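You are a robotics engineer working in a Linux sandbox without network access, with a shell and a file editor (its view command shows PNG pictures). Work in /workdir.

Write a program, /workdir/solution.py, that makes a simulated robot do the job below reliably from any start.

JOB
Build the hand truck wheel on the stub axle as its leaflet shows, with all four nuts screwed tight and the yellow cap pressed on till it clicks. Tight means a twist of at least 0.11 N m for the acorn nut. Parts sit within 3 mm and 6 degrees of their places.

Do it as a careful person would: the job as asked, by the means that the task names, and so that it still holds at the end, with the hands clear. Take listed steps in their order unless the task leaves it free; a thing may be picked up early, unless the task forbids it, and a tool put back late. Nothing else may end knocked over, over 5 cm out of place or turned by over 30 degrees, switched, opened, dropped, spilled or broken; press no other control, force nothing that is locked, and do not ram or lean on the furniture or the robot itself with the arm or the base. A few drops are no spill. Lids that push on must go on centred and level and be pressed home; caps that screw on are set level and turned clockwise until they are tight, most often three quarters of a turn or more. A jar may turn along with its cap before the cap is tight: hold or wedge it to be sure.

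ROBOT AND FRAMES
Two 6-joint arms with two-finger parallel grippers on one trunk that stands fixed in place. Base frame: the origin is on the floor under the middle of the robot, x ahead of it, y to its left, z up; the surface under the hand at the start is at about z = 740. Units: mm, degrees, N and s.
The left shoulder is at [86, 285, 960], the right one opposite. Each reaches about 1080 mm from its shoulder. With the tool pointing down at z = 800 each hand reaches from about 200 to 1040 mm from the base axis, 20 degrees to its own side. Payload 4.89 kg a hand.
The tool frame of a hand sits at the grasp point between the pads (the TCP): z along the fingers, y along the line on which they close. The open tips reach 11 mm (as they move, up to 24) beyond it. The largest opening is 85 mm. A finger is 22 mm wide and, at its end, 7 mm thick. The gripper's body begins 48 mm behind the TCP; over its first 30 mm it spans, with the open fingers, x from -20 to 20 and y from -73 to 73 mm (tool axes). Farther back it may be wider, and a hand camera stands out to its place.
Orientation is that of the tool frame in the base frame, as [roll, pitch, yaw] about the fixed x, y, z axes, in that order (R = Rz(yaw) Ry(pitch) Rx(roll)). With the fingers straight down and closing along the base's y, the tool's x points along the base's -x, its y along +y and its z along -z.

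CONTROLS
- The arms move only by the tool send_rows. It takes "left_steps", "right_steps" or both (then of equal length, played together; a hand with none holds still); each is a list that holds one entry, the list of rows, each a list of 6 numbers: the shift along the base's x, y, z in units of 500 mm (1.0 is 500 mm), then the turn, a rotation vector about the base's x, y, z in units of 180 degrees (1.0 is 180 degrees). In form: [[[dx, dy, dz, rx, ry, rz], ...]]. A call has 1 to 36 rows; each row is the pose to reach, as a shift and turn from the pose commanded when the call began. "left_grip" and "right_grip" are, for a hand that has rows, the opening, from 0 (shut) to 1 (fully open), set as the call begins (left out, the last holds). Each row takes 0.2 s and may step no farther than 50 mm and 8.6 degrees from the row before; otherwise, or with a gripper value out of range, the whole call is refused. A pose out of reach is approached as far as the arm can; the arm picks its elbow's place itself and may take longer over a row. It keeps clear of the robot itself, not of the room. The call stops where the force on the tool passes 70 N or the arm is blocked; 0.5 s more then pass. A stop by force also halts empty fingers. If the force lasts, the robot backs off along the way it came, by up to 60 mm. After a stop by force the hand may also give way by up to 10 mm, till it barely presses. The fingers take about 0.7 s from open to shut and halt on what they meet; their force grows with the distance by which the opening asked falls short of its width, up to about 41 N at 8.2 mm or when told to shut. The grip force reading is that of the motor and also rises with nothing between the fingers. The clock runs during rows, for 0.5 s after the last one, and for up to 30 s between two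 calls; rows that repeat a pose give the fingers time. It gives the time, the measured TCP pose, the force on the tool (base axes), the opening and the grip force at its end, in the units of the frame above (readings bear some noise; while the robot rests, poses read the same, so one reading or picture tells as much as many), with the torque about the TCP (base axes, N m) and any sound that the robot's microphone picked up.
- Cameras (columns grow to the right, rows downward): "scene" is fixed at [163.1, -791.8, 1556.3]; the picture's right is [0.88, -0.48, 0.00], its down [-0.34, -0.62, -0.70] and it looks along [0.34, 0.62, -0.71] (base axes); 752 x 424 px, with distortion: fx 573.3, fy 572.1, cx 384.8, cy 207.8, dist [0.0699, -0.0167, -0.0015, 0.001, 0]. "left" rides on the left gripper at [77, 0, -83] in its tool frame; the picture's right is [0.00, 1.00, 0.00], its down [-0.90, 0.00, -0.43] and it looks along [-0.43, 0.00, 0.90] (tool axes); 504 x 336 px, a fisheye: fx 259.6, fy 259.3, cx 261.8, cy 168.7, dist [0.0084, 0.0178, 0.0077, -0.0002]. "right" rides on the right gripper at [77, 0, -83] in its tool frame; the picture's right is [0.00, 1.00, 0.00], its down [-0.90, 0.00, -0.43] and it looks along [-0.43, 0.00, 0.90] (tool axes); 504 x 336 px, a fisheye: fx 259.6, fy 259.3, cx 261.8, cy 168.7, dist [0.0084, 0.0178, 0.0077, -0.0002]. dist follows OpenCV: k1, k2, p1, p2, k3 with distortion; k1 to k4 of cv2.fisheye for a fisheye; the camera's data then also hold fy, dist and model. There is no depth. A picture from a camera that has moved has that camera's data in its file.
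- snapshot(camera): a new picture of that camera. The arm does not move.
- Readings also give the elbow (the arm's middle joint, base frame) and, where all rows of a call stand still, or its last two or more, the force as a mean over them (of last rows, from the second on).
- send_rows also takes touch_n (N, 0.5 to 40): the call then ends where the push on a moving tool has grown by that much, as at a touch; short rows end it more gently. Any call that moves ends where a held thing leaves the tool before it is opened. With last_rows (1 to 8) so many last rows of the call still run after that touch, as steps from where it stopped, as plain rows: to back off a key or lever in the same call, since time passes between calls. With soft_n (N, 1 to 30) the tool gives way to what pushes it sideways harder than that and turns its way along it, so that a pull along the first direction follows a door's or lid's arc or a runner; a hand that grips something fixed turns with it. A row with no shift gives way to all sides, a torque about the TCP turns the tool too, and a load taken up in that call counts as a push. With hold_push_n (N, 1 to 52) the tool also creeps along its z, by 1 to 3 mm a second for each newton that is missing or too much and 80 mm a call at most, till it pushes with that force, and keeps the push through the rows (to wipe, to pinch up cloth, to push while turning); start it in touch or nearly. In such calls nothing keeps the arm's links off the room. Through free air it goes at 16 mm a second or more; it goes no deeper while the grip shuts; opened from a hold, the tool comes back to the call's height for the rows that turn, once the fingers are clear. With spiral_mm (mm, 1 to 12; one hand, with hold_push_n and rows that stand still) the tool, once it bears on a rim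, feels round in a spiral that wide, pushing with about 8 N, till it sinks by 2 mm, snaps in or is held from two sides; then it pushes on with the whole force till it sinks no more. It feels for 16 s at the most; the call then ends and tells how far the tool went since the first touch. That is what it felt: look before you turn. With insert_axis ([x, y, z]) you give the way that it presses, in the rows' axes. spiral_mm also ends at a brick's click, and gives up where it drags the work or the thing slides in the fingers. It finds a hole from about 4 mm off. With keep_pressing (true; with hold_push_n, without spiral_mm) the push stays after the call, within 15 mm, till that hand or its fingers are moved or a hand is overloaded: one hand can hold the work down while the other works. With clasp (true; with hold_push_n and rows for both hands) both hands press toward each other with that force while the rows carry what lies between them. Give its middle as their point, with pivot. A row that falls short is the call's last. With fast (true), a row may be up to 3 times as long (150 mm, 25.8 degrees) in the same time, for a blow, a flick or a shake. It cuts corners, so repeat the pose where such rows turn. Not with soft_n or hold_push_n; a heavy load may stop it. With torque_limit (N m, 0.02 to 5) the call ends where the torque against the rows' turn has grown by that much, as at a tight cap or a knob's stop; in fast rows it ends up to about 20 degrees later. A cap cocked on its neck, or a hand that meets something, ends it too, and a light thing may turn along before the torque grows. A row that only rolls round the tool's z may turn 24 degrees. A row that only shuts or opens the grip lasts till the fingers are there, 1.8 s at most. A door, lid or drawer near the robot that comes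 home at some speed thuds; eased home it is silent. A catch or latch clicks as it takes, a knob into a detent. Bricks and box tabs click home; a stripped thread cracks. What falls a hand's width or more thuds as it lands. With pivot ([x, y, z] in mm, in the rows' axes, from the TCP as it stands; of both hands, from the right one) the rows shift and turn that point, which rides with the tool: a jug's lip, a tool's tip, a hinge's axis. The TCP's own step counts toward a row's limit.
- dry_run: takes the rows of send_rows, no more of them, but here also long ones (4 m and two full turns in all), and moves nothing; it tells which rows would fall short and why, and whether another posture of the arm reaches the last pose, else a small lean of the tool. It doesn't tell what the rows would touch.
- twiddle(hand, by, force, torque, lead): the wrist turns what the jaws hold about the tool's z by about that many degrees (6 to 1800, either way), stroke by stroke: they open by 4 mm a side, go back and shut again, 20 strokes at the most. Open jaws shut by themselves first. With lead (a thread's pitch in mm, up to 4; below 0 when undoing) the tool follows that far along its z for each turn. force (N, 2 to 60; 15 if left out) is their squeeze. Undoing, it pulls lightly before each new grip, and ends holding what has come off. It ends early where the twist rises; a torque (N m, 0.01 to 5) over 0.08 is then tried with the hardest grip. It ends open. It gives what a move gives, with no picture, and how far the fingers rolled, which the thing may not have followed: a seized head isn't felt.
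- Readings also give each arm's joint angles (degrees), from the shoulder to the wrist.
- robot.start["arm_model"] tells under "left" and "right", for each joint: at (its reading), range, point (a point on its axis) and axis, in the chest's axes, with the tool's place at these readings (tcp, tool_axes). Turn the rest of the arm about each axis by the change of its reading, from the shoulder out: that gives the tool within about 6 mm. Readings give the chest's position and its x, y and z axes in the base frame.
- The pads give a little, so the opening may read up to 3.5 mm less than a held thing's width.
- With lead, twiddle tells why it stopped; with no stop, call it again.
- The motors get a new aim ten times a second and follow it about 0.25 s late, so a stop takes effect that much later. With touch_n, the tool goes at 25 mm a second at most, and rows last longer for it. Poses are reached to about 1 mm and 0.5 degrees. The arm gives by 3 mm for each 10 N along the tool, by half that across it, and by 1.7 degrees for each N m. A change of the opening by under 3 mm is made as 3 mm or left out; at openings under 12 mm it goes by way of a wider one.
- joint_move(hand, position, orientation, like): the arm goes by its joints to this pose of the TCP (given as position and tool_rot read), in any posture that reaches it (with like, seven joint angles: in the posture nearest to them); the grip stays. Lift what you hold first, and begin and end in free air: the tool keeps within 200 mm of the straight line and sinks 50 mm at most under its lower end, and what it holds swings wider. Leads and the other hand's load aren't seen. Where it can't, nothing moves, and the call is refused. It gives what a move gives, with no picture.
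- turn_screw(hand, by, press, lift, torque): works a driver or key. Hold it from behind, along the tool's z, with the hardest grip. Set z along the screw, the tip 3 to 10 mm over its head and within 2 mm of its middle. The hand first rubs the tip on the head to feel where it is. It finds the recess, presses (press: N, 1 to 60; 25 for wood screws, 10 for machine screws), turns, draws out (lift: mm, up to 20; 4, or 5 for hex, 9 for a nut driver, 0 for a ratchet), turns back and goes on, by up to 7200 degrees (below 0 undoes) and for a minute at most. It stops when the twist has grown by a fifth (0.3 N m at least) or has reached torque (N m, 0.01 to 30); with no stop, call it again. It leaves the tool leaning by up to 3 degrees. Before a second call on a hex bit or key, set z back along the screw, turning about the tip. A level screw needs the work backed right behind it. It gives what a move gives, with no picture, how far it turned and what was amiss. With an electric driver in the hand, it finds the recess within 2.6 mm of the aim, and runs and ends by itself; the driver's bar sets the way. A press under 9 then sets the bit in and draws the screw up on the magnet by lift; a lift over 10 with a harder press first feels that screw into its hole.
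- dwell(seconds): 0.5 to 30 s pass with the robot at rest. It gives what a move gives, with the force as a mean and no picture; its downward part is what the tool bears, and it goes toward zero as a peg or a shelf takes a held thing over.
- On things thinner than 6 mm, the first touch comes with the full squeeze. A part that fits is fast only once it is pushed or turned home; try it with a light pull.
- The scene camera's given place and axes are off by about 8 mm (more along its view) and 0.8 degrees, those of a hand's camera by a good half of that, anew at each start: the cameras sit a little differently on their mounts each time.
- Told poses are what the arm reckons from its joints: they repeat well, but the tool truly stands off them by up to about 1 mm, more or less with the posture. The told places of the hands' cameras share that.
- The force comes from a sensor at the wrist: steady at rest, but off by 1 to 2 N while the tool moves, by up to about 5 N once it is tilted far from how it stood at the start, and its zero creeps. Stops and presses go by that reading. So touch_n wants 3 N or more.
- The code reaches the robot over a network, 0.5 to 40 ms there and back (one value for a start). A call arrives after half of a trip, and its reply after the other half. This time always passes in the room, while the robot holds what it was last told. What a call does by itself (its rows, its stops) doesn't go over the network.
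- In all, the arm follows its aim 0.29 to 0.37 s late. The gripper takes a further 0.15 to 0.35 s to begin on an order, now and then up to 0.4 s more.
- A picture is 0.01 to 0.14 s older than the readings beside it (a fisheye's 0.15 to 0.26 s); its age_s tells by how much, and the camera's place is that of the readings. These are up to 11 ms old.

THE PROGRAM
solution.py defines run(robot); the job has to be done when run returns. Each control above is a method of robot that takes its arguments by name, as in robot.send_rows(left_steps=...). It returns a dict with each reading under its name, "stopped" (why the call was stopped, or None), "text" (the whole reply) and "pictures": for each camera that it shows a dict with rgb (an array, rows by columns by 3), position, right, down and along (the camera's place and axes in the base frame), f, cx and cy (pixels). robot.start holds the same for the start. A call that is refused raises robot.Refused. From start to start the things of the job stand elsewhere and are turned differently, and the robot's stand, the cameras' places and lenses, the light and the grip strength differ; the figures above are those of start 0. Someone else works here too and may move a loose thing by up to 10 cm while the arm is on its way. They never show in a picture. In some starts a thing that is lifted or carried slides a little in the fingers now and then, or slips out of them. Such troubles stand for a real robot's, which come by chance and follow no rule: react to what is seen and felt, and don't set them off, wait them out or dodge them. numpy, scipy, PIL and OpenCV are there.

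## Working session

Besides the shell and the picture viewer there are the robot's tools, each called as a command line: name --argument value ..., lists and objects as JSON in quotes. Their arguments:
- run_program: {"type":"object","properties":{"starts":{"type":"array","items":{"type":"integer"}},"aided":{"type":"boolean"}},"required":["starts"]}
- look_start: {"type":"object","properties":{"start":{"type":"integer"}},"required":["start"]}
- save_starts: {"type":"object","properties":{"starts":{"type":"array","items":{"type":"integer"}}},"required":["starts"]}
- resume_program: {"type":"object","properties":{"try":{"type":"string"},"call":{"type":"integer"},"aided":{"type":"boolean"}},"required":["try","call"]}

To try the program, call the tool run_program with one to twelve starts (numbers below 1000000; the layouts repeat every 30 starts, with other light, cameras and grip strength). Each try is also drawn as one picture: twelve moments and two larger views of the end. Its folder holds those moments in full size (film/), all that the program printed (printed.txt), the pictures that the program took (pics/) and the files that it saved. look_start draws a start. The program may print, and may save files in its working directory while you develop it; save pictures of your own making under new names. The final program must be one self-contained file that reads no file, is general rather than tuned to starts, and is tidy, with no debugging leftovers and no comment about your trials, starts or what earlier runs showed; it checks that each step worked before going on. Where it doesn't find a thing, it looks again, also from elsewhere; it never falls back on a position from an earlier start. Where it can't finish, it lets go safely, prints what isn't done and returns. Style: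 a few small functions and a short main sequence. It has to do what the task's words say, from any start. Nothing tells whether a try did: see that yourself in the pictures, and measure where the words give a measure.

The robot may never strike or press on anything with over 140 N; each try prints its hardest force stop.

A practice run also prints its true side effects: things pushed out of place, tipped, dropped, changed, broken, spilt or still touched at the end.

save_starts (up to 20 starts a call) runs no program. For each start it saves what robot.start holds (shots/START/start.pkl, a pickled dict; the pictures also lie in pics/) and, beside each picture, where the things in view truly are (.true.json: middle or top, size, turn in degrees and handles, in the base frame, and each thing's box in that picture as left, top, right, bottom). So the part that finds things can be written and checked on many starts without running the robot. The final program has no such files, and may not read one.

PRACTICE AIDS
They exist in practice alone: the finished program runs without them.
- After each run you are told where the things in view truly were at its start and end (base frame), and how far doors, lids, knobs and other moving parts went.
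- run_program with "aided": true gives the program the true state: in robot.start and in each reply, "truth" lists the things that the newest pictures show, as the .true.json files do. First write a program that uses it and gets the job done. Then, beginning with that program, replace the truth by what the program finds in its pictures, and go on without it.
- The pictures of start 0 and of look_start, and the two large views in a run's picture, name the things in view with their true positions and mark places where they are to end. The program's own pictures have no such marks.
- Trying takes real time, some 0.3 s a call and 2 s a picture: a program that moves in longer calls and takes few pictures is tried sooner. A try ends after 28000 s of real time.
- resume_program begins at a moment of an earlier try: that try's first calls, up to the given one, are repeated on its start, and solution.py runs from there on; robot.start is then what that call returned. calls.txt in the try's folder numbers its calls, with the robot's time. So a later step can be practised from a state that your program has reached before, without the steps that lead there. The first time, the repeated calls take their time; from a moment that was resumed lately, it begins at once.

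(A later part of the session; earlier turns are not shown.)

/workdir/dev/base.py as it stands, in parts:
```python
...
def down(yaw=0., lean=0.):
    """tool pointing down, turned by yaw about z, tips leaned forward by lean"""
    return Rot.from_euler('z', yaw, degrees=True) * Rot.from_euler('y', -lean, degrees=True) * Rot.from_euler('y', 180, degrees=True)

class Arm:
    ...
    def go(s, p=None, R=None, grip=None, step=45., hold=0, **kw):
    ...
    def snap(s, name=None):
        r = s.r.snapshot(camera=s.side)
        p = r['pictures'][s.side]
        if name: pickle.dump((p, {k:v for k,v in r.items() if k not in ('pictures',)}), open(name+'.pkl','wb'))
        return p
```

run_program --starts '[0]' --aided true

```text
start 0: the program ran to its end; ended at 22 s after 27 calls; force stops 0; side effects: none; picture: runs/003_start0/film.png
truly, at the start (base frame, mm): axle collar middle [702.0, -16.0, 748.0], turned 174.0 degrees; axle washer middle [730.0, -278.0, 755.0], turned -90.0 degrees; ball bearing middle [695.0, -86.0, 745.0], turned -16.0 degrees; wheel hub middle [365.0, -105.0, 766.0], turned 107.0 degrees; spacer sleeve middle [604.0, -504.0, 752.0], turned 86.0 degrees; ball bearing middle [875.0, -421.0, 745.0], turned 177.0 degrees; foam tire middle [651.0, 138.0, 766.0], turned -107.0 degrees; rim plate middle [433.0, -301.0, 746.0], turned 69.0 degrees; axle washer middle [730.0, -342.0, 755.0], turned -90.0 degrees; acorn nut middle [532.0, 345.0, 747.0], turned -119.0 degrees; acorn nut middle [647.0, 422.0, 747.0], turned -18.0 degrees; acorn nut middle [362.0, 109.0, 747.0], turned 2.0 degrees; acorn nut middle [773.0, 322.0, 747.0], turned -59.0 degrees; axle cap middle [595.0, -384.0, 751.0], turned -178.0 degrees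; wheel leaflet middle [896.0, -114.0, 873.0], turned -88.0 degrees
truly, at the end (base frame, mm): axle collar middle [702.0, -16.0, 748.0], turned 174.0 degrees; axle washer middle [730.0, -278.0, 755.0], turned -90.0 degrees; ball bearing middle [695.0, -86.0, 745.0], turned -16.0 degrees; wheel hub middle [365.0, -105.0, 766.0], turned 107.0 degrees; spacer sleeve middle [604.0, -504.0, 752.0], turned 86.0 degrees; ball bearing middle [875.0, -421.0, 745.0], turned 177.0 degrees; foam tire middle [651.0, 138.0, 766.0], turned -107.0 degrees; rim plate middle [433.0, -301.0, 746.0], turned 69.0 degrees; axle washer middle [730.0, -342.0, 755.0], turned -90.0 degrees; acorn nut middle [532.0, 345.0, 747.0], turned -119.0 degrees; acorn nut middle [647.0, 422.0, 747.0], turned -18.0 degrees; acorn nut middle [362.0, 109.0, 747.0], turned 2.0 degrees; acorn nut middle [773.0, 322.0, 747.0], turned -59.0 degrees; axle cap middle [595.0, -384.0, 751.0], turned -178.0 degrees; wheel leaflet middle [896.0, -114.0, 873.0], turned -88.0 degrees
t: 1.8
left_position: [653.3, 398.9, 1034.2]
left_tool_rot: [-180.0, 0.0, -179.9]
left_contact_force: [-0.2, 0.7, -0.4]
left_wrist_torque: [-0.11, -0.02, 0.0]
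left_finger_gap: 85.3
left_grip_force: 0.0
left_joint angles: [-11.0, 13.4, 0.0, 90.9, 104.3, 90.0, -10.9]
left_elbow: [157.7, 432.0, 1373.0]
right_position: [683.8, -114.1, 1002.8]
right_tool_rot: [-179.8, 37.3, -179.9]
right_contact_force: [-0.4, 1.9, 0.9]
right_wrist_torque: [-0.17, 0.03, -0.23]
right_finger_gap: 85.3
right_grip_force: 0.0
right_joint angles: [19.1, 20.2, 0.0, 104.3, 160.2, 101.6, 15.4]
right_elbow: [196.0, -365.0, 1359.1]
right joints allow a turn about the tool's z of: [160.0, -190.0]
chest position: [0.1, -0.1, 960.0]
chest axes: [[1.0, 0.0, 0.0], [0.0, 1.0, 0.0], [0.0, 0.0, 1.0]] dict_keys(['stopped', 'text', 't', 'left_position', 'left_tool_rot', 'left_contact_force', 'left_wrist_torque', 'left_finger_gap', 'left_grip_force', 'left_joint angles', 'left_elbow', 'right_position', 'right_tool_rot', 'right_contact_force', 'right_wrist_torque', 'right_finger_gap', 'right_grip_force', 'right_joint angles', 'right_elbow', "right joints allow a turn about the tool's z of", 'chest position', 'chest axes', 'truth', 'pictures']) dict_keys([])
None [862.6, 26.3, 1035.4]
None [862.2, -64.3, 1035.1]
None [861.9, -164.3, 1035.7]
None [862.0, -254.5, 1035.6]
None [826.0, 26.2, 964.3]
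None [826.8, -64.3, 964.8]
None [826.7, -164.0, 964.2]
None [826.4, -254.7, 964.1]
None [794.7, 26.0, 902.0]
None [794.7, -64.0, 901.7]
None [794.5, -164.4, 901.9]
None [794.9, -254.4, 902.0]
```

```bash
cd /workdir; ls runs/003_start0 runs/003_start0/pics; cat runs/003_start0/calls.txt | head; cat > dev/undist.py <<'E'
import numpy as np, cv2, pickle
def project(p, P):
    P=np.asarray(P,float)
    d=P-p['position']
    x=d@p['right']; y=d@p['down']; z=d@p['along']
    r=np.hypot(x,y); th=np.arctan2(r,z); k=p['dist']; t2=th*th
    td=th*(1+t2*(k[0]+t2*(k[1]+t2*(k[2]+t2*k[3]))))
    s=td/np.maximum(r,1e-9)
    return np.stack([p['cx']+p['f']*x*s, p['cy']+p['fy']*y*s],-1)
def plane(p,o,u,v,w,h,res):
    a=(np.arange(int(w/res))*res-w/2); b=(np.arange(int(h/res))*res-h/2)
    P=np.asarray(o)+a[None,:,None]*np.asarray(u)+b[:,None,None]*np.asarray(v)
    q=project(p,P).astype(np.float32)
    return cv2.remap(p['rgb'],q[...,0],q[...,1],cv2.INTER_CUBIC)
E
python3 - <<'E'
import sys; sys.path.insert(0,'dev')
from undist import *
c = np.array([866,-114,873.]); n = np.array([-0.89,0,0.45]); up=np.array([0.45,0,0.89])
p,_=pickle.load(open('runs/003_start0/leaf0.pkl','rb'))
cv2.imwrite('out/a.png',plane(p,c,[0,-1,0],-up,480,340,0.3)[:,:,::-1])
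k=1; rows=[]
for v in (110, 30,-40):
    row=[]
    for u in (140,50,-50,-140):
        p,_=pickle.load(open(f'runs/003_start0/leaf{k}.pkl','rb')); k+=1
        row.append(p['rgb'])
    rows.append(np.hstack(row))
cv2.imwrite('out/b.png',np.vstack(rows)[:,:,::-1])
E
```

```text
runs/003_start0:
calls.txt
film
film.png
leaf0.pkl
leaf1.pkl
leaf10.pkl
leaf11.pkl
leaf12.pkl
leaf2.pkl
leaf3.pkl
leaf4.pkl
leaf5.pkl
leaf6.pkl
leaf7.pkl
leaf8.pkl
leaf9.pkl
pics
printed.txt
solution.py

runs/003_start0/pics:
000_left.json
000_left.png
000_right.json
000_right.png
000_scene.json
000_scene.png
002_right.json
002_right.png
004_right.json
004_right.png
007_right.json
007_right.png
009_right.json
009_right.png
011_right.json
011_right.png
013_right.json
013_right.png
016_right.json
016_right.png
018_right.json
018_right.png
020_right.json
020_right.png
022_right.json
022_right.png
025_right.json
025_right.png
027_right.json
027_right.png
029_right.json
029_right.png
1 1.8 s send_rows
2 1.8 s snapshot
3 3.8 s send_rows
4 3.8 s snapshot
5 5.0 s send_rows
6 5.0 s snapshot
7 6.4 s send_rows
8 6.4 s snapshot
9 7.8 s send_rows
10 7.8 s snapshot
```

View /workdir/out/a.png

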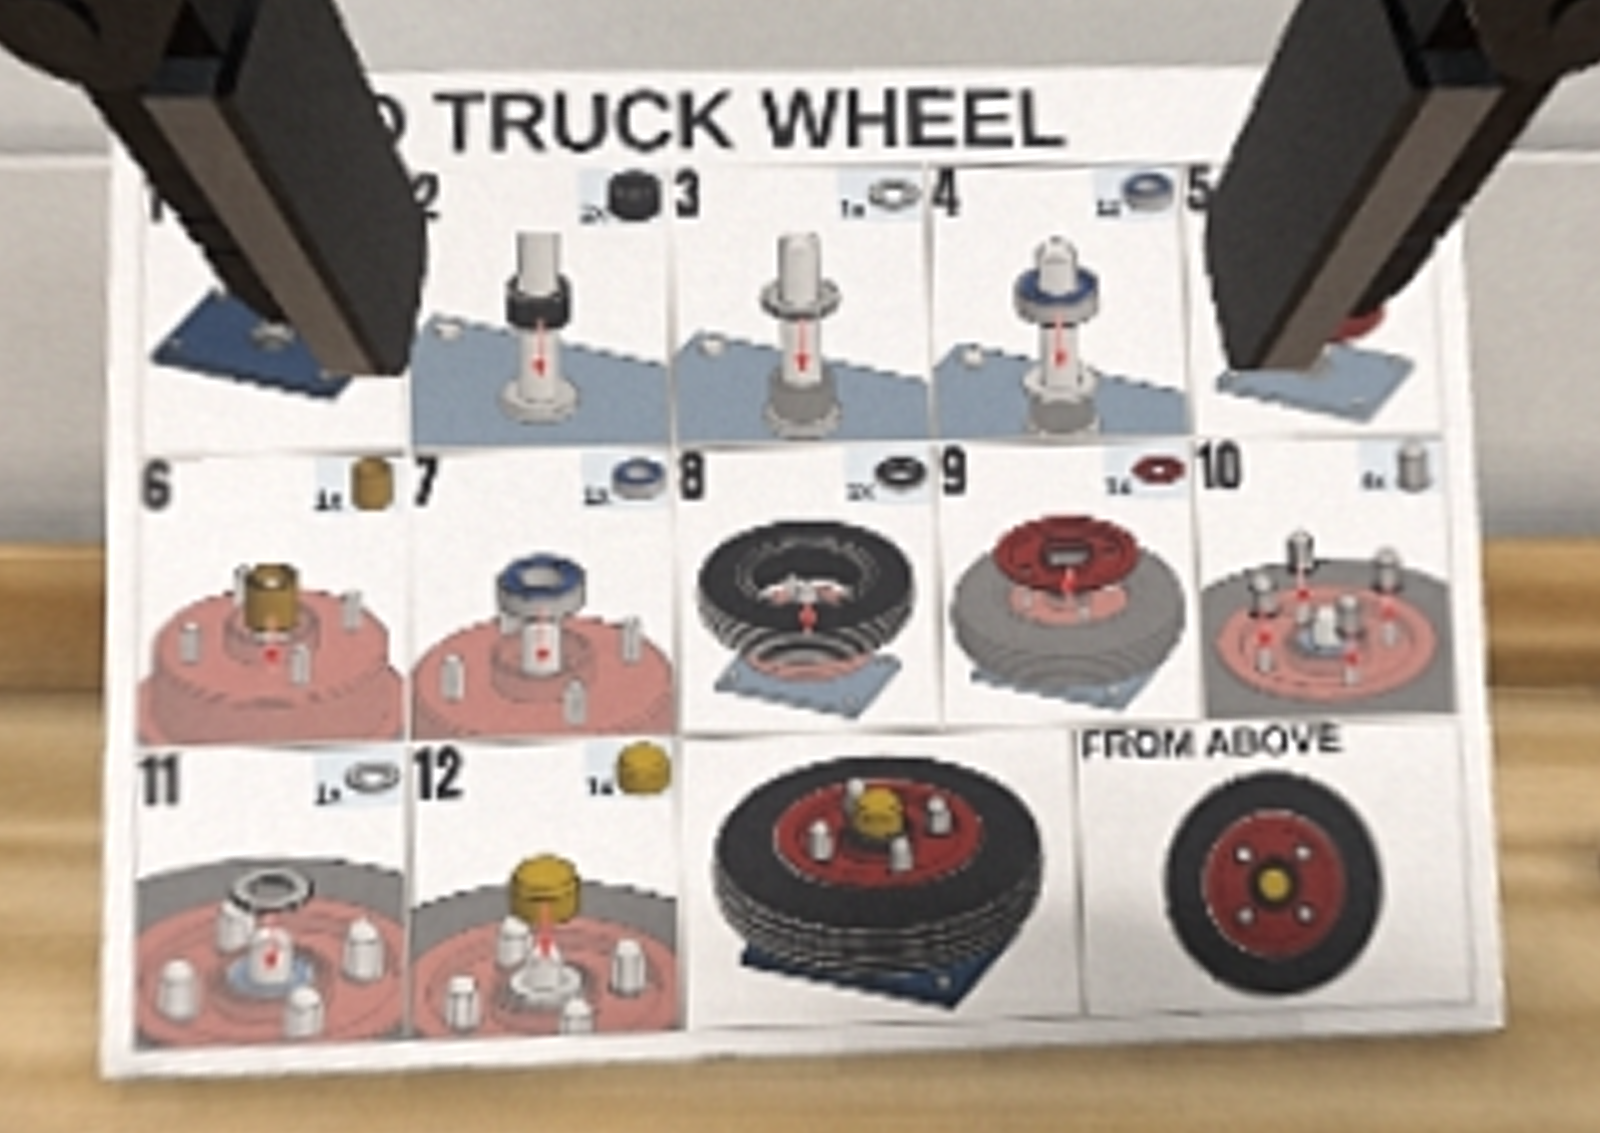

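View /workdir/out/b.png

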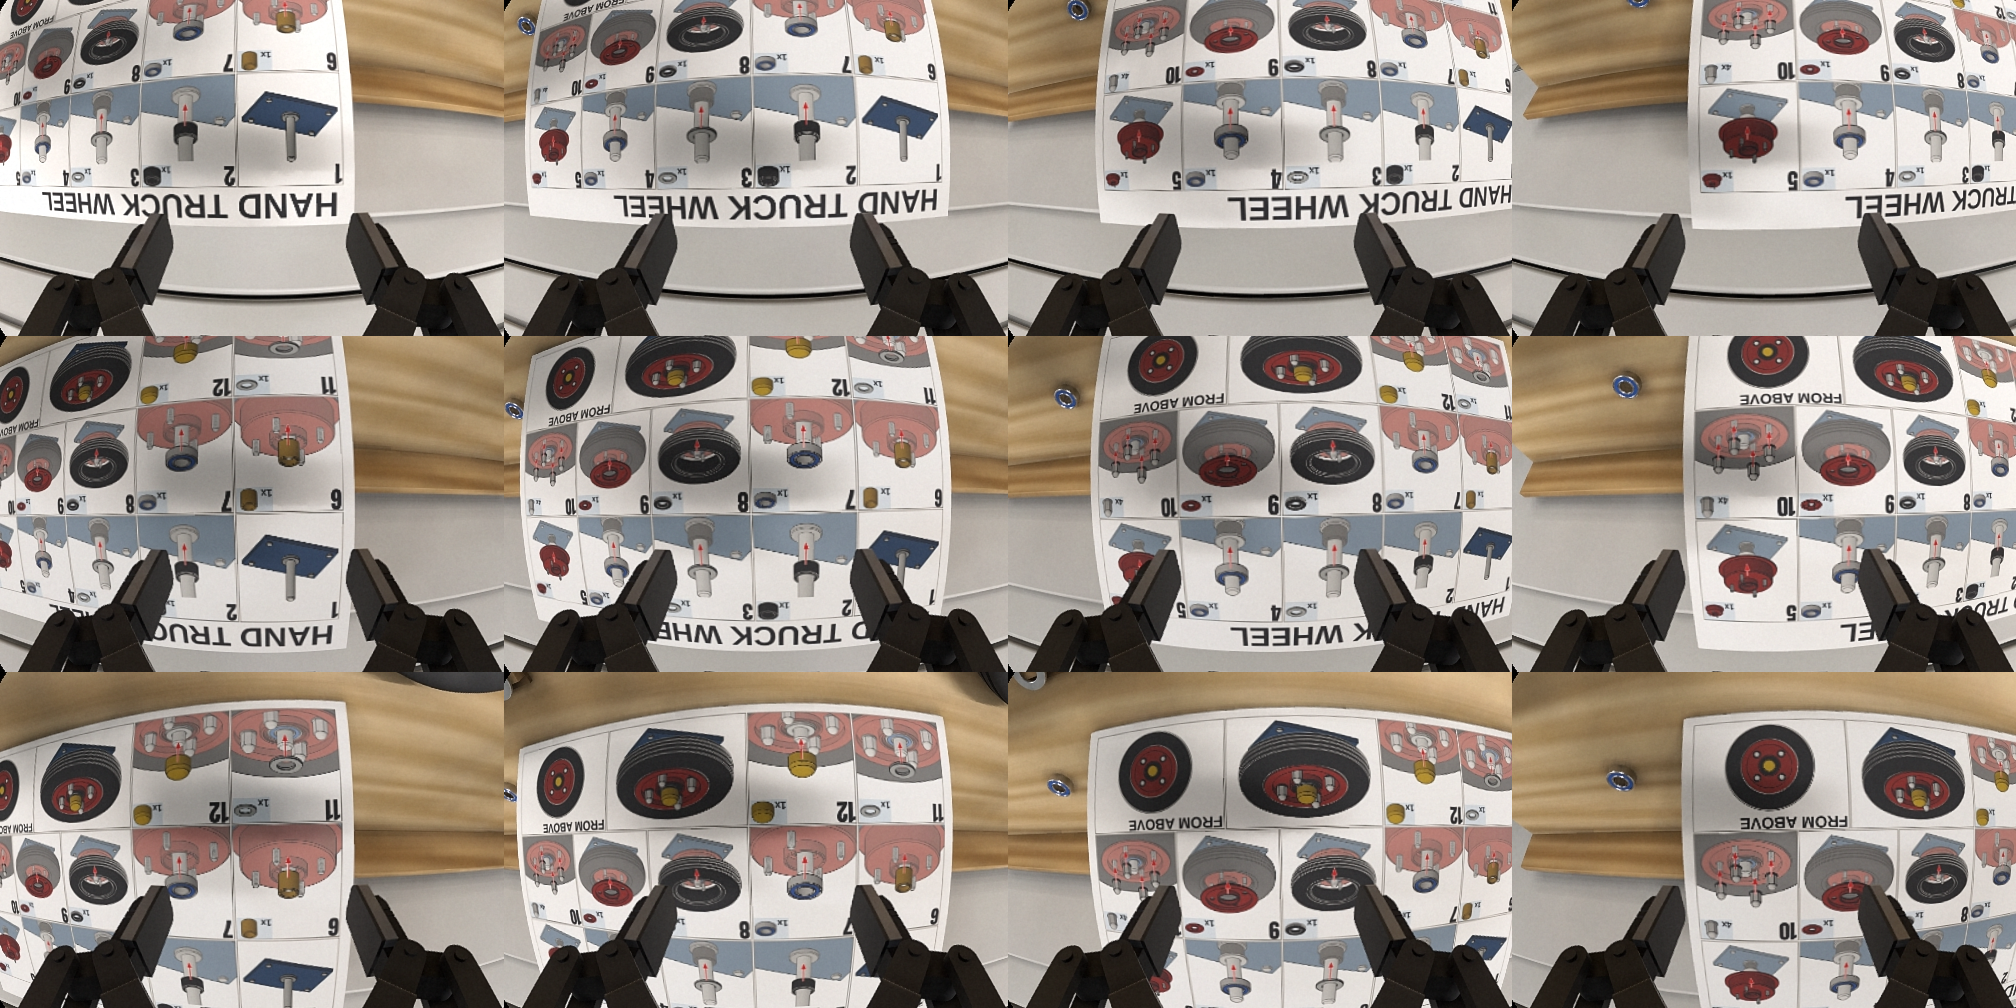

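```bash
cd /workdir; cat dev/base.py > solution.py; cat >> solution.py <<'E'

def run(robot):
    A = Arm(robot,'right'); B = Arm(robot,'left')
    for t in robot.start['truth']: print(t)
    def view(A, name, c, dist, elev, yaw=0, off=10):
        # camera looks at c from elevation elev; c is 'off' degrees above the picture's middle
        lean = (90-elev+off) - 25.5
        R = down(yaw, lean)
        d = Rot.from_euler('z',yaw,degrees=True).apply([np.cos(np.radians(elev)),0,-np.sin(np.radians(elev))])
        cp = np.array(c)-d*dist
        tcp = cp - R.apply([77,0,-83])
        A.go(A.p*[1,1,0]+[0,0,max(900,A.p[2])])
        A.go([tcp[0],tcp[1],max(900,tcp[2])],R)
        r=A.go(tcp,R,hold=1); print(name, tcp, r['stopped'], r[A.side+'_position'], r[A.side+'_tool_rot'])
        A.snap(name)
    view(A,'axle_t',[560,-90,790],190,90)
    view(A,'axle_s',[560,-90,790],170,30,0,0)
    view(A,'hub_t',[365,-105,780],150,90)
    view(A,'hub_s',[365,-105,766],150,30,90,0)
    view(A,'plate_t',[433,-301,750],150,90)
    view(A,'plate_s',[433,-301,750],130,35,90,0)
    view(A,'cap_t',[595,-384,760],120,90)
    view(A,'cap_s',[595,-384,750],100,35,90,0)
    view(A,'sleeve_t',[604,-504,760],120,90)
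    view(A,'sleeve_s',[604,-504,750],100,35,90,0)
    view(A,'bear_t',[875,-421,750],130,90)
    view(A,'bear_s',[875,-421,745],100,35,0,0)
    view(A,'wash_t',[730,-310,756],130,90)
    view(A,'wash_s',[730,-310,750],110,35,0,0)
    view(A,'collar_t',[702,-16,756],130,90)
    view(A,'collar_s',[702,-16,750],120,50,0,0)
    A.go(A.p+[0,0,150]); A.go([540,-349,1060], down())
    view(B,'tire_t',[651,138,790],200,90)
    view(B,'tire_s',[651,138,770],220,30,-30,0)
    view(B,'nut_t',[532,345,747],130,90)
    view(B,'nut_s',[532,345,747],100,35,-29,0)
    view(B,'nut_s2',[532,345,747],100,35,61,0)
    view(B,'nut_s3',[647,422,747],100,35,-108,0)
    B.go(B.p+[0,0,150])
    print(B.last['truth'])
E
```

```text
(no output)
```

run_program --starts '[0]' --aided true

```text
start 0: the program ran to its end; ended at 116 s after 91 calls; force stops 0; side effects: none; picture: runs/004_start0/film.png
truly, at the start (base frame, mm): axle collar middle [702.0, -16.0, 748.0], turned 174.0 degrees; axle washer middle [730.0, -278.0, 755.0], turned -90.0 degrees; ball bearing middle [695.0, -86.0, 745.0], turned -16.0 degrees; wheel hub middle [365.0, -105.0, 766.0], turned 107.0 degrees; spacer sleeve middle [604.0, -504.0, 752.0], turned 86.0 degrees; ball bearing middle [875.0, -421.0, 745.0], turned 177.0 degrees; foam tire middle [651.0, 138.0, 766.0], turned -107.0 degrees; rim plate middle [433.0, -301.0, 746.0], turned 69.0 degrees; axle washer middle [730.0, -342.0, 755.0], turned -90.0 degrees; acorn nut middle [532.0, 345.0, 747.0], turned -119.0 degrees; acorn nut middle [647.0, 422.0, 747.0], turned -18.0 degrees; acorn nut middle [362.0, 109.0, 747.0], turned 2.0 degrees; acorn nut middle [773.0, 322.0, 747.0], turned -59.0 degrees; axle cap middle [595.0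, -384.0, 751.0], turned -178.0 degrees; wheel leaflet middle [896.0, -114.0, 873.0], turned -88.0 degrees
truly, at the end (base frame, mm): axle collar middle [702.0, -16.0, 748.0], turned 174.0 degrees; axle washer middle [730.0, -278.0, 755.0], turned -90.0 degrees; ball bearing middle [695.0, -86.0, 745.0], turned -16.0 degrees; wheel hub middle [365.0, -105.0, 766.0], turned 107.0 degrees; spacer sleeve middle [604.0, -504.0, 752.0], turned 86.0 degrees; ball bearing middle [875.0, -421.0, 745.0], turned 177.0 degrees; foam tire middle [651.0, 138.0, 766.0], turned -107.0 degrees; rim plate middle [433.0, -301.0, 746.0], turned 69.0 degrees; axle washer middle [730.0, -342.0, 755.0], turned -90.0 degrees; acorn nut middle [532.0, 345.0, 747.0], turned -119.0 degrees; acorn nut middle [647.0, 422.0, 747.0], turned -18.0 degrees; acorn nut middle [362.0, 109.0, 747.0], turned 2.0 degrees; acorn nut middle [773.0, 322.0, 747.0], turned -59.0 degrees; axle cap middle [595.0, -384.0, 751.0], turned -178.0 degrees; filter cover middle [540.0, 810.0, 773.0], turned -90.0 degrees
02.9, 138.1, 889.1] [180.0, -15.3, -179.9]
tire_s [581.66933635 178.02807732 855.21080659] None [581.9, 178.3, 855.5] [179.8, 34.4, 150.1]
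nut_t [584.01875968 345.         776.44131743] None [583.7, 345.0, 776.5] [-179.9, -15.7, 179.7]
nut_s [554.71679472 332.40787507 770.034735  ] None [554.2, 331.9, 769.6] [180.0, 29.4, 151.0]
nut_s2 [544.59212493 367.71679472 770.034735  ] None [544.5, 367.8, 770.2] [-179.8, 29.5, -118.8]
nut_s3 [638.97379665 397.29788608 770.034735  ] None [639.2, 397.2, 770.1] [180.0, 29.4, 72.0]
[{'name': 'axle collar', 'centre': [702.0, -16.0, 748.0], 'size': [26.0, 26.0, 16.0], 'yaw': 174.0, 'tilt': 0, 'foot_top_z': [740.0, 756.0]}, {'name': 'axle washer', 'centre': [730.0, -278.0, 755.0], 'size': [32.0, 32.0, 3.0], 'yaw': -90.0, 'tilt': 0, 'foot_top_z': [754.0, 757.0]}, {'name': 'ball bearing', 'centre': [695.0, -86.0, 745.0], 'size': [35.0, 35.0, 11.0], 'yaw': -16.0, 'tilt': 0, 'foot_top_z': [740.0, 751.0]}, {'name': 'wheel hub', 'centre': [365.0, -105.0, 766.0], 'size': [124.0, 124.0, 53.0], 'yaw': 107.0, 'tilt': 0, 'foot_top_z': [740.0, 793.0]}, {'name': 'spacer sleeve', 'centre': [604.0, -504.0, 752.0], 'size': [23.0, 23.0, 24.0], 'yaw': 86.0, 'tilt': 0, 'foot_top_z': [740.0, 764.0]}, {'name': 'ball bearing', 'centre': [875.0, -421.0, 745.0], 'size': [35.0, 35.0, 11.0], 'yaw': 177.0, 'tilt': 0, 'foot_top_z': [740.0, 751.0]}, {'name': 'foam tire', 'centre': [651.0, 138.0, 766.0], 'size': [200.0, 200.0, 52.0], 'yaw': -107.0, 'tilt': 0, 'foot_top_z': [740.0, 792.0]}, {'name': 'rim plate', 'centre': [433.0, -301.0, 746.0], 'size': [124.0, 124.0, 12.0], 'yaw': 69.0, 'tilt': 0, 'foot_top_z': [740.0, 752.0]}, {'name': 'axle washer', 'centre': [730.0, -342.0, 755.0], 'size': [32.0, 32.0, 3.0], 'yaw': -90.0, 'tilt': 0, 'foot_top_z': [754.0, 757.0]}, {'name': 'acorn nut', 'centre': [532.0, 345.0, 747.0], 'size': [17.0, 15.0, 23.0], 'yaw': -119.0, 'tilt': 90, 'foot_top_z': [740.0, 755.0]},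 {'name': 'acorn nut', 'centre': [647.0, 422.0, 747.0], 'size': [17.0, 15.0, 23.0], 'yaw': -18.0, 'tilt': 90, 'foot_top_z': [740.0, 755.0]}, {'name': 'acorn nut', 'centre': [362.0, 109.0, 747.0], 'size': [17.0, 15.0, 23.0], 'yaw': 2.0, 'tilt': 90, 'foot_top_z': [740.0, 755.0]}, {'name': 'acorn nut', 'centre': [773.0, 322.0, 747.0], 'size': [17.0, 15.0, 23.0], 'yaw': -59.0, 'tilt': 90, 'foot_top_z': [740.0, 755.0]}, {'name': 'axle cap', 'centre': [595.0, -384.0, 751.0], 'size': [30.0, 30.0, 22.0], 'yaw': -178.0, 'tilt': 0, 'foot_top_z': [740.0, 762.0]}]
```

```bash
cd /workdir; head -c 4500 runs/004_start0/printed.txt; cat > dev/show.py <<'E'
import sys,pickle,numpy as np,cv2
def mont(ims,cols,out,labels=None):
    ims=[np.ascontiguousarray(i) for i in ims]
    if labels:
        for i,l in zip(ims,labels): cv2.putText(i,str(l),(4,16),0,0.55,(0,255,0),1,cv2.LINE_AA)
    h=max(i.shape[0] for i in ims); w=max(i.shape[1] for i in ims)
    ims=[np.pad(i,((0,h-i.shape[0]),(0,w-i.shape[1]),(0,0))) for i in ims]
    while len(ims)%cols: ims.append(np.zeros_like(ims[0]))
    M=np.vstack([np.hstack(ims[i:i+cols]) for i in range(0,len(ims),cols)])
    cv2.imwrite(out,M[:,:,::-1])
if __name__=='__main__':
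    run=sys.argv[1]; names=sys.argv[4:]
    ims=[cv2.resize(pickle.load(open(f'{run}/{n}.pkl','rb'))[0]['rgb'][::-1,::-1],None,fx=2,fy=2,interpolation=cv2.INTER_CUBIC) for n in names]
    mont(ims,int(sys.argv[3]),sys.argv[2],names)
E
python3 dev/show.py runs/004_start0 out/a.png 2 axle_t axle_s hub_t hub_s plate_t plate_s
python3 dev/show.py runs/004_start0 out/b.png 2 cap_t cap_s sleeve_t sleeve_s bear_t bear_s
python3 dev/show.py runs/004_start0 out/c.png 2 wash_t wash_s collar_t collar_s tire_t tire_s
python3 dev/show.py runs/004_start0 out/d.png 2 nut_t nut_s nut_s2 nut_s3
```

```text
{'name': 'axle collar', 'centre': [702.0, -16.0, 748.0], 'size': [26.0, 26.0, 16.0], 'yaw': 174.0, 'tilt': 0, 'foot_top_z': [740.0, 756.0]}
{'name': 'axle washer', 'centre': [730.0, -278.0, 755.0], 'size': [32.0, 32.0, 3.0], 'yaw': -90.0, 'tilt': 0, 'foot_top_z': [754.0, 757.0]}
{'name': 'ball bearing', 'centre': [695.0, -86.0, 745.0], 'size': [35.0, 35.0, 11.0], 'yaw': -16.0, 'tilt': 0, 'foot_top_z': [740.0, 751.0]}
{'name': 'wheel hub', 'centre': [365.0, -105.0, 766.0], 'size': [124.0, 124.0, 53.0], 'yaw': 107.0, 'tilt': 0, 'foot_top_z': [740.0, 793.0]}
{'name': 'spacer sleeve', 'centre': [604.0, -504.0, 752.0], 'size': [23.0, 23.0, 24.0], 'yaw': 86.0, 'tilt': 0, 'foot_top_z': [740.0, 764.0]}
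{'name': 'ball bearing', 'centre': [875.0, -421.0, 745.0], 'size': [35.0, 35.0, 11.0], 'yaw': 177.0, 'tilt': 0, 'foot_top_z': [740.0, 751.0]}
{'name': 'foam tire', 'centre': [651.0, 138.0, 766.0], 'size': [200.0, 200.0, 52.0], 'yaw': -107.0, 'tilt': 0, 'foot_top_z': [740.0, 792.0]}
{'name': 'rim plate', 'centre': [433.0, -301.0, 746.0], 'size': [124.0, 124.0, 12.0], 'yaw': 69.0, 'tilt': 0, 'foot_top_z': [740.0, 752.0]}
{'name': 'axle washer', 'centre': [730.0, -342.0, 755.0], 'size': [32.0, 32.0, 3.0], 'yaw': -90.0, 'tilt': 0, 'foot_top_z': [754.0, 757.0]}
{'name': 'acorn nut', 'centre': [532.0, 345.0, 747.0], 'size': [17.0, 15.0, 23.0], 'yaw': -119.0, 'tilt': 90, 'foot_top_z': [740.0, 755.0]}
{'name': 'acorn nut', 'centre': [647.0, 422.0, 747.0], 'size': [17.0, 15.0, 23.0], 'yaw': -18.0, 'tilt': 90, 'foot_top_z': [740.0, 755.0]}
{'name': 'acorn nut', 'centre': [362.0, 109.0, 747.0], 'size': [17.0, 15.0, 23.0], 'yaw': 2.0, 'tilt': 90, 'foot_top_z': [740.0, 755.0]}
{'name': 'acorn nut', 'centre': [773.0, 322.0, 747.0], 'size': [17.0, 15.0, 23.0], 'yaw': -59.0, 'tilt': 90, 'foot_top_z': [740.0, 755.0]}
{'name': 'axle cap', 'centre': [595.0, -384.0, 751.0], 'size': [30.0, 30.0, 22.0], 'yaw': -178.0, 'tilt': 0, 'foot_top_z': [740.0, 762.0]}
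{'name': 'wheel leaflet', 'centre': [896.0, -114.0, 873.0], 'size': [420.0, 193.0, 265.0], 'yaw': -88.0, 'tilt': 0, 'foot_top_z': [740.0, 1005.0]}
axle_t [612.01875968 -90.         879.44131743] None [611.8, -90.4, 879.0] [-180.0, -15.6, -179.9]
axle_s [523.24511555 -90.         850.21080659] None [523.5, -90.4, 850.6] [179.9, 34.4, -179.9]
hub_t [ 417.01875968 -105.          829.44131743] None [416.5, -105.0, 829.2] [180.0, -15.5, 179.8]
hub_s [ 365.         -124.43437638  816.21080659] None [364.7, -124.8, 816.5] [180.0, 34.6, -89.8]
plate_t [ 485.01875968 -301.          799.44131743] None [485.0, -301.1, 799.4] [-179.8, -15.4, 179.9]
plate_s [ 433.         -299.60122168  790.24202809] None [433.1, -299.3, 790.9] [-179.9, 29.6, -90.0]
cap_t [ 647.01875968 -384.          779.44131743] None [646.6, -384.1, 779.3] [-179.8, -15.5, -179.9]
cap_s [ 595.         -358.02666035  773.034735  ] None [595.1, -358.0, 772.9] [-179.8, 29.7, -89.9]
sleeve_t [ 656.01875968 -504.          779.44131743] None [656.0, -503.9, 779.0] [-180.0, -15.6, 179.9]
sleeve_s [ 604.         -478.02666035  773.034735  ] None [603.5, -478.1, 773.3] [-179.9, 29.5, -90.1]
bear_t [ 927.01875968 -421.          779.44131743] None [905.0, -424.8, 779.0] [177.8, -13.2, -173.9]
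bear_s [ 900.97333965 -421.          768.034735  ] None [878.9, -424.7, 767.9] [-177.4, 31.8, -173.2]
wash_t [ 782.01875968 -310.          785.44131743] None [760.3, -313.8, 785.3] [177.8, -12.8, -174.1]
wash_s [ 747.7818192  -310.          778.77049936] None [725.9, -313.4, 779.2] [-177.1, 31.8, -173.1]
collar_t [754.01875968 -16.         785.44131743] None [732.1, -19.8, 785.4] [177.8, -12.7, -174.2]
collar_s [720.19439548 -16.         780.84833934] None [698.7, -19.8, 780.9] [-178.9, 17.0, -173.8]
tire_t [703.01875968 138.         889.44131743] None [702.9, 138.1, 889.1] [180.0, -15.3, -179.9]
tire_s [581.66933635 178.02807732 855.21080659] None [581.9, 178.3, 855.5] [179.8, 34.4, 150.1]
nut_t [584.01875968 345.         776.44131743] None [583.7, 345.0, 776.5] [-179.9, -15.7, 179.7]
nut_s [554.71679472 332.40787507 770.034735  ] None [554.2, 331.9, 769.6] [180.0, 29.4, 151.0]
nut_s2 [544.59212493 367.71679472 770.034735  ] None [544.5, 367.8, 770.2] [-179.8, 29.5, -118.8]
nut_s3 [638.97379665 397.29788608 770.034735  ] None [639.2, 397.2, 770.1] [180.0, 29.4, 72.0]
[{'name': 'axle collar', 'centre': [702.0, -16.0, 748.0], 'size': [26.0, 26.0, 16.0], 'yaw': 174.0, 'tilt': 0, 'foot_top_z': [740.0, 756.0]}, {'name': 'axle washer', 'centre': [730.0, -278.0, 755.
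```

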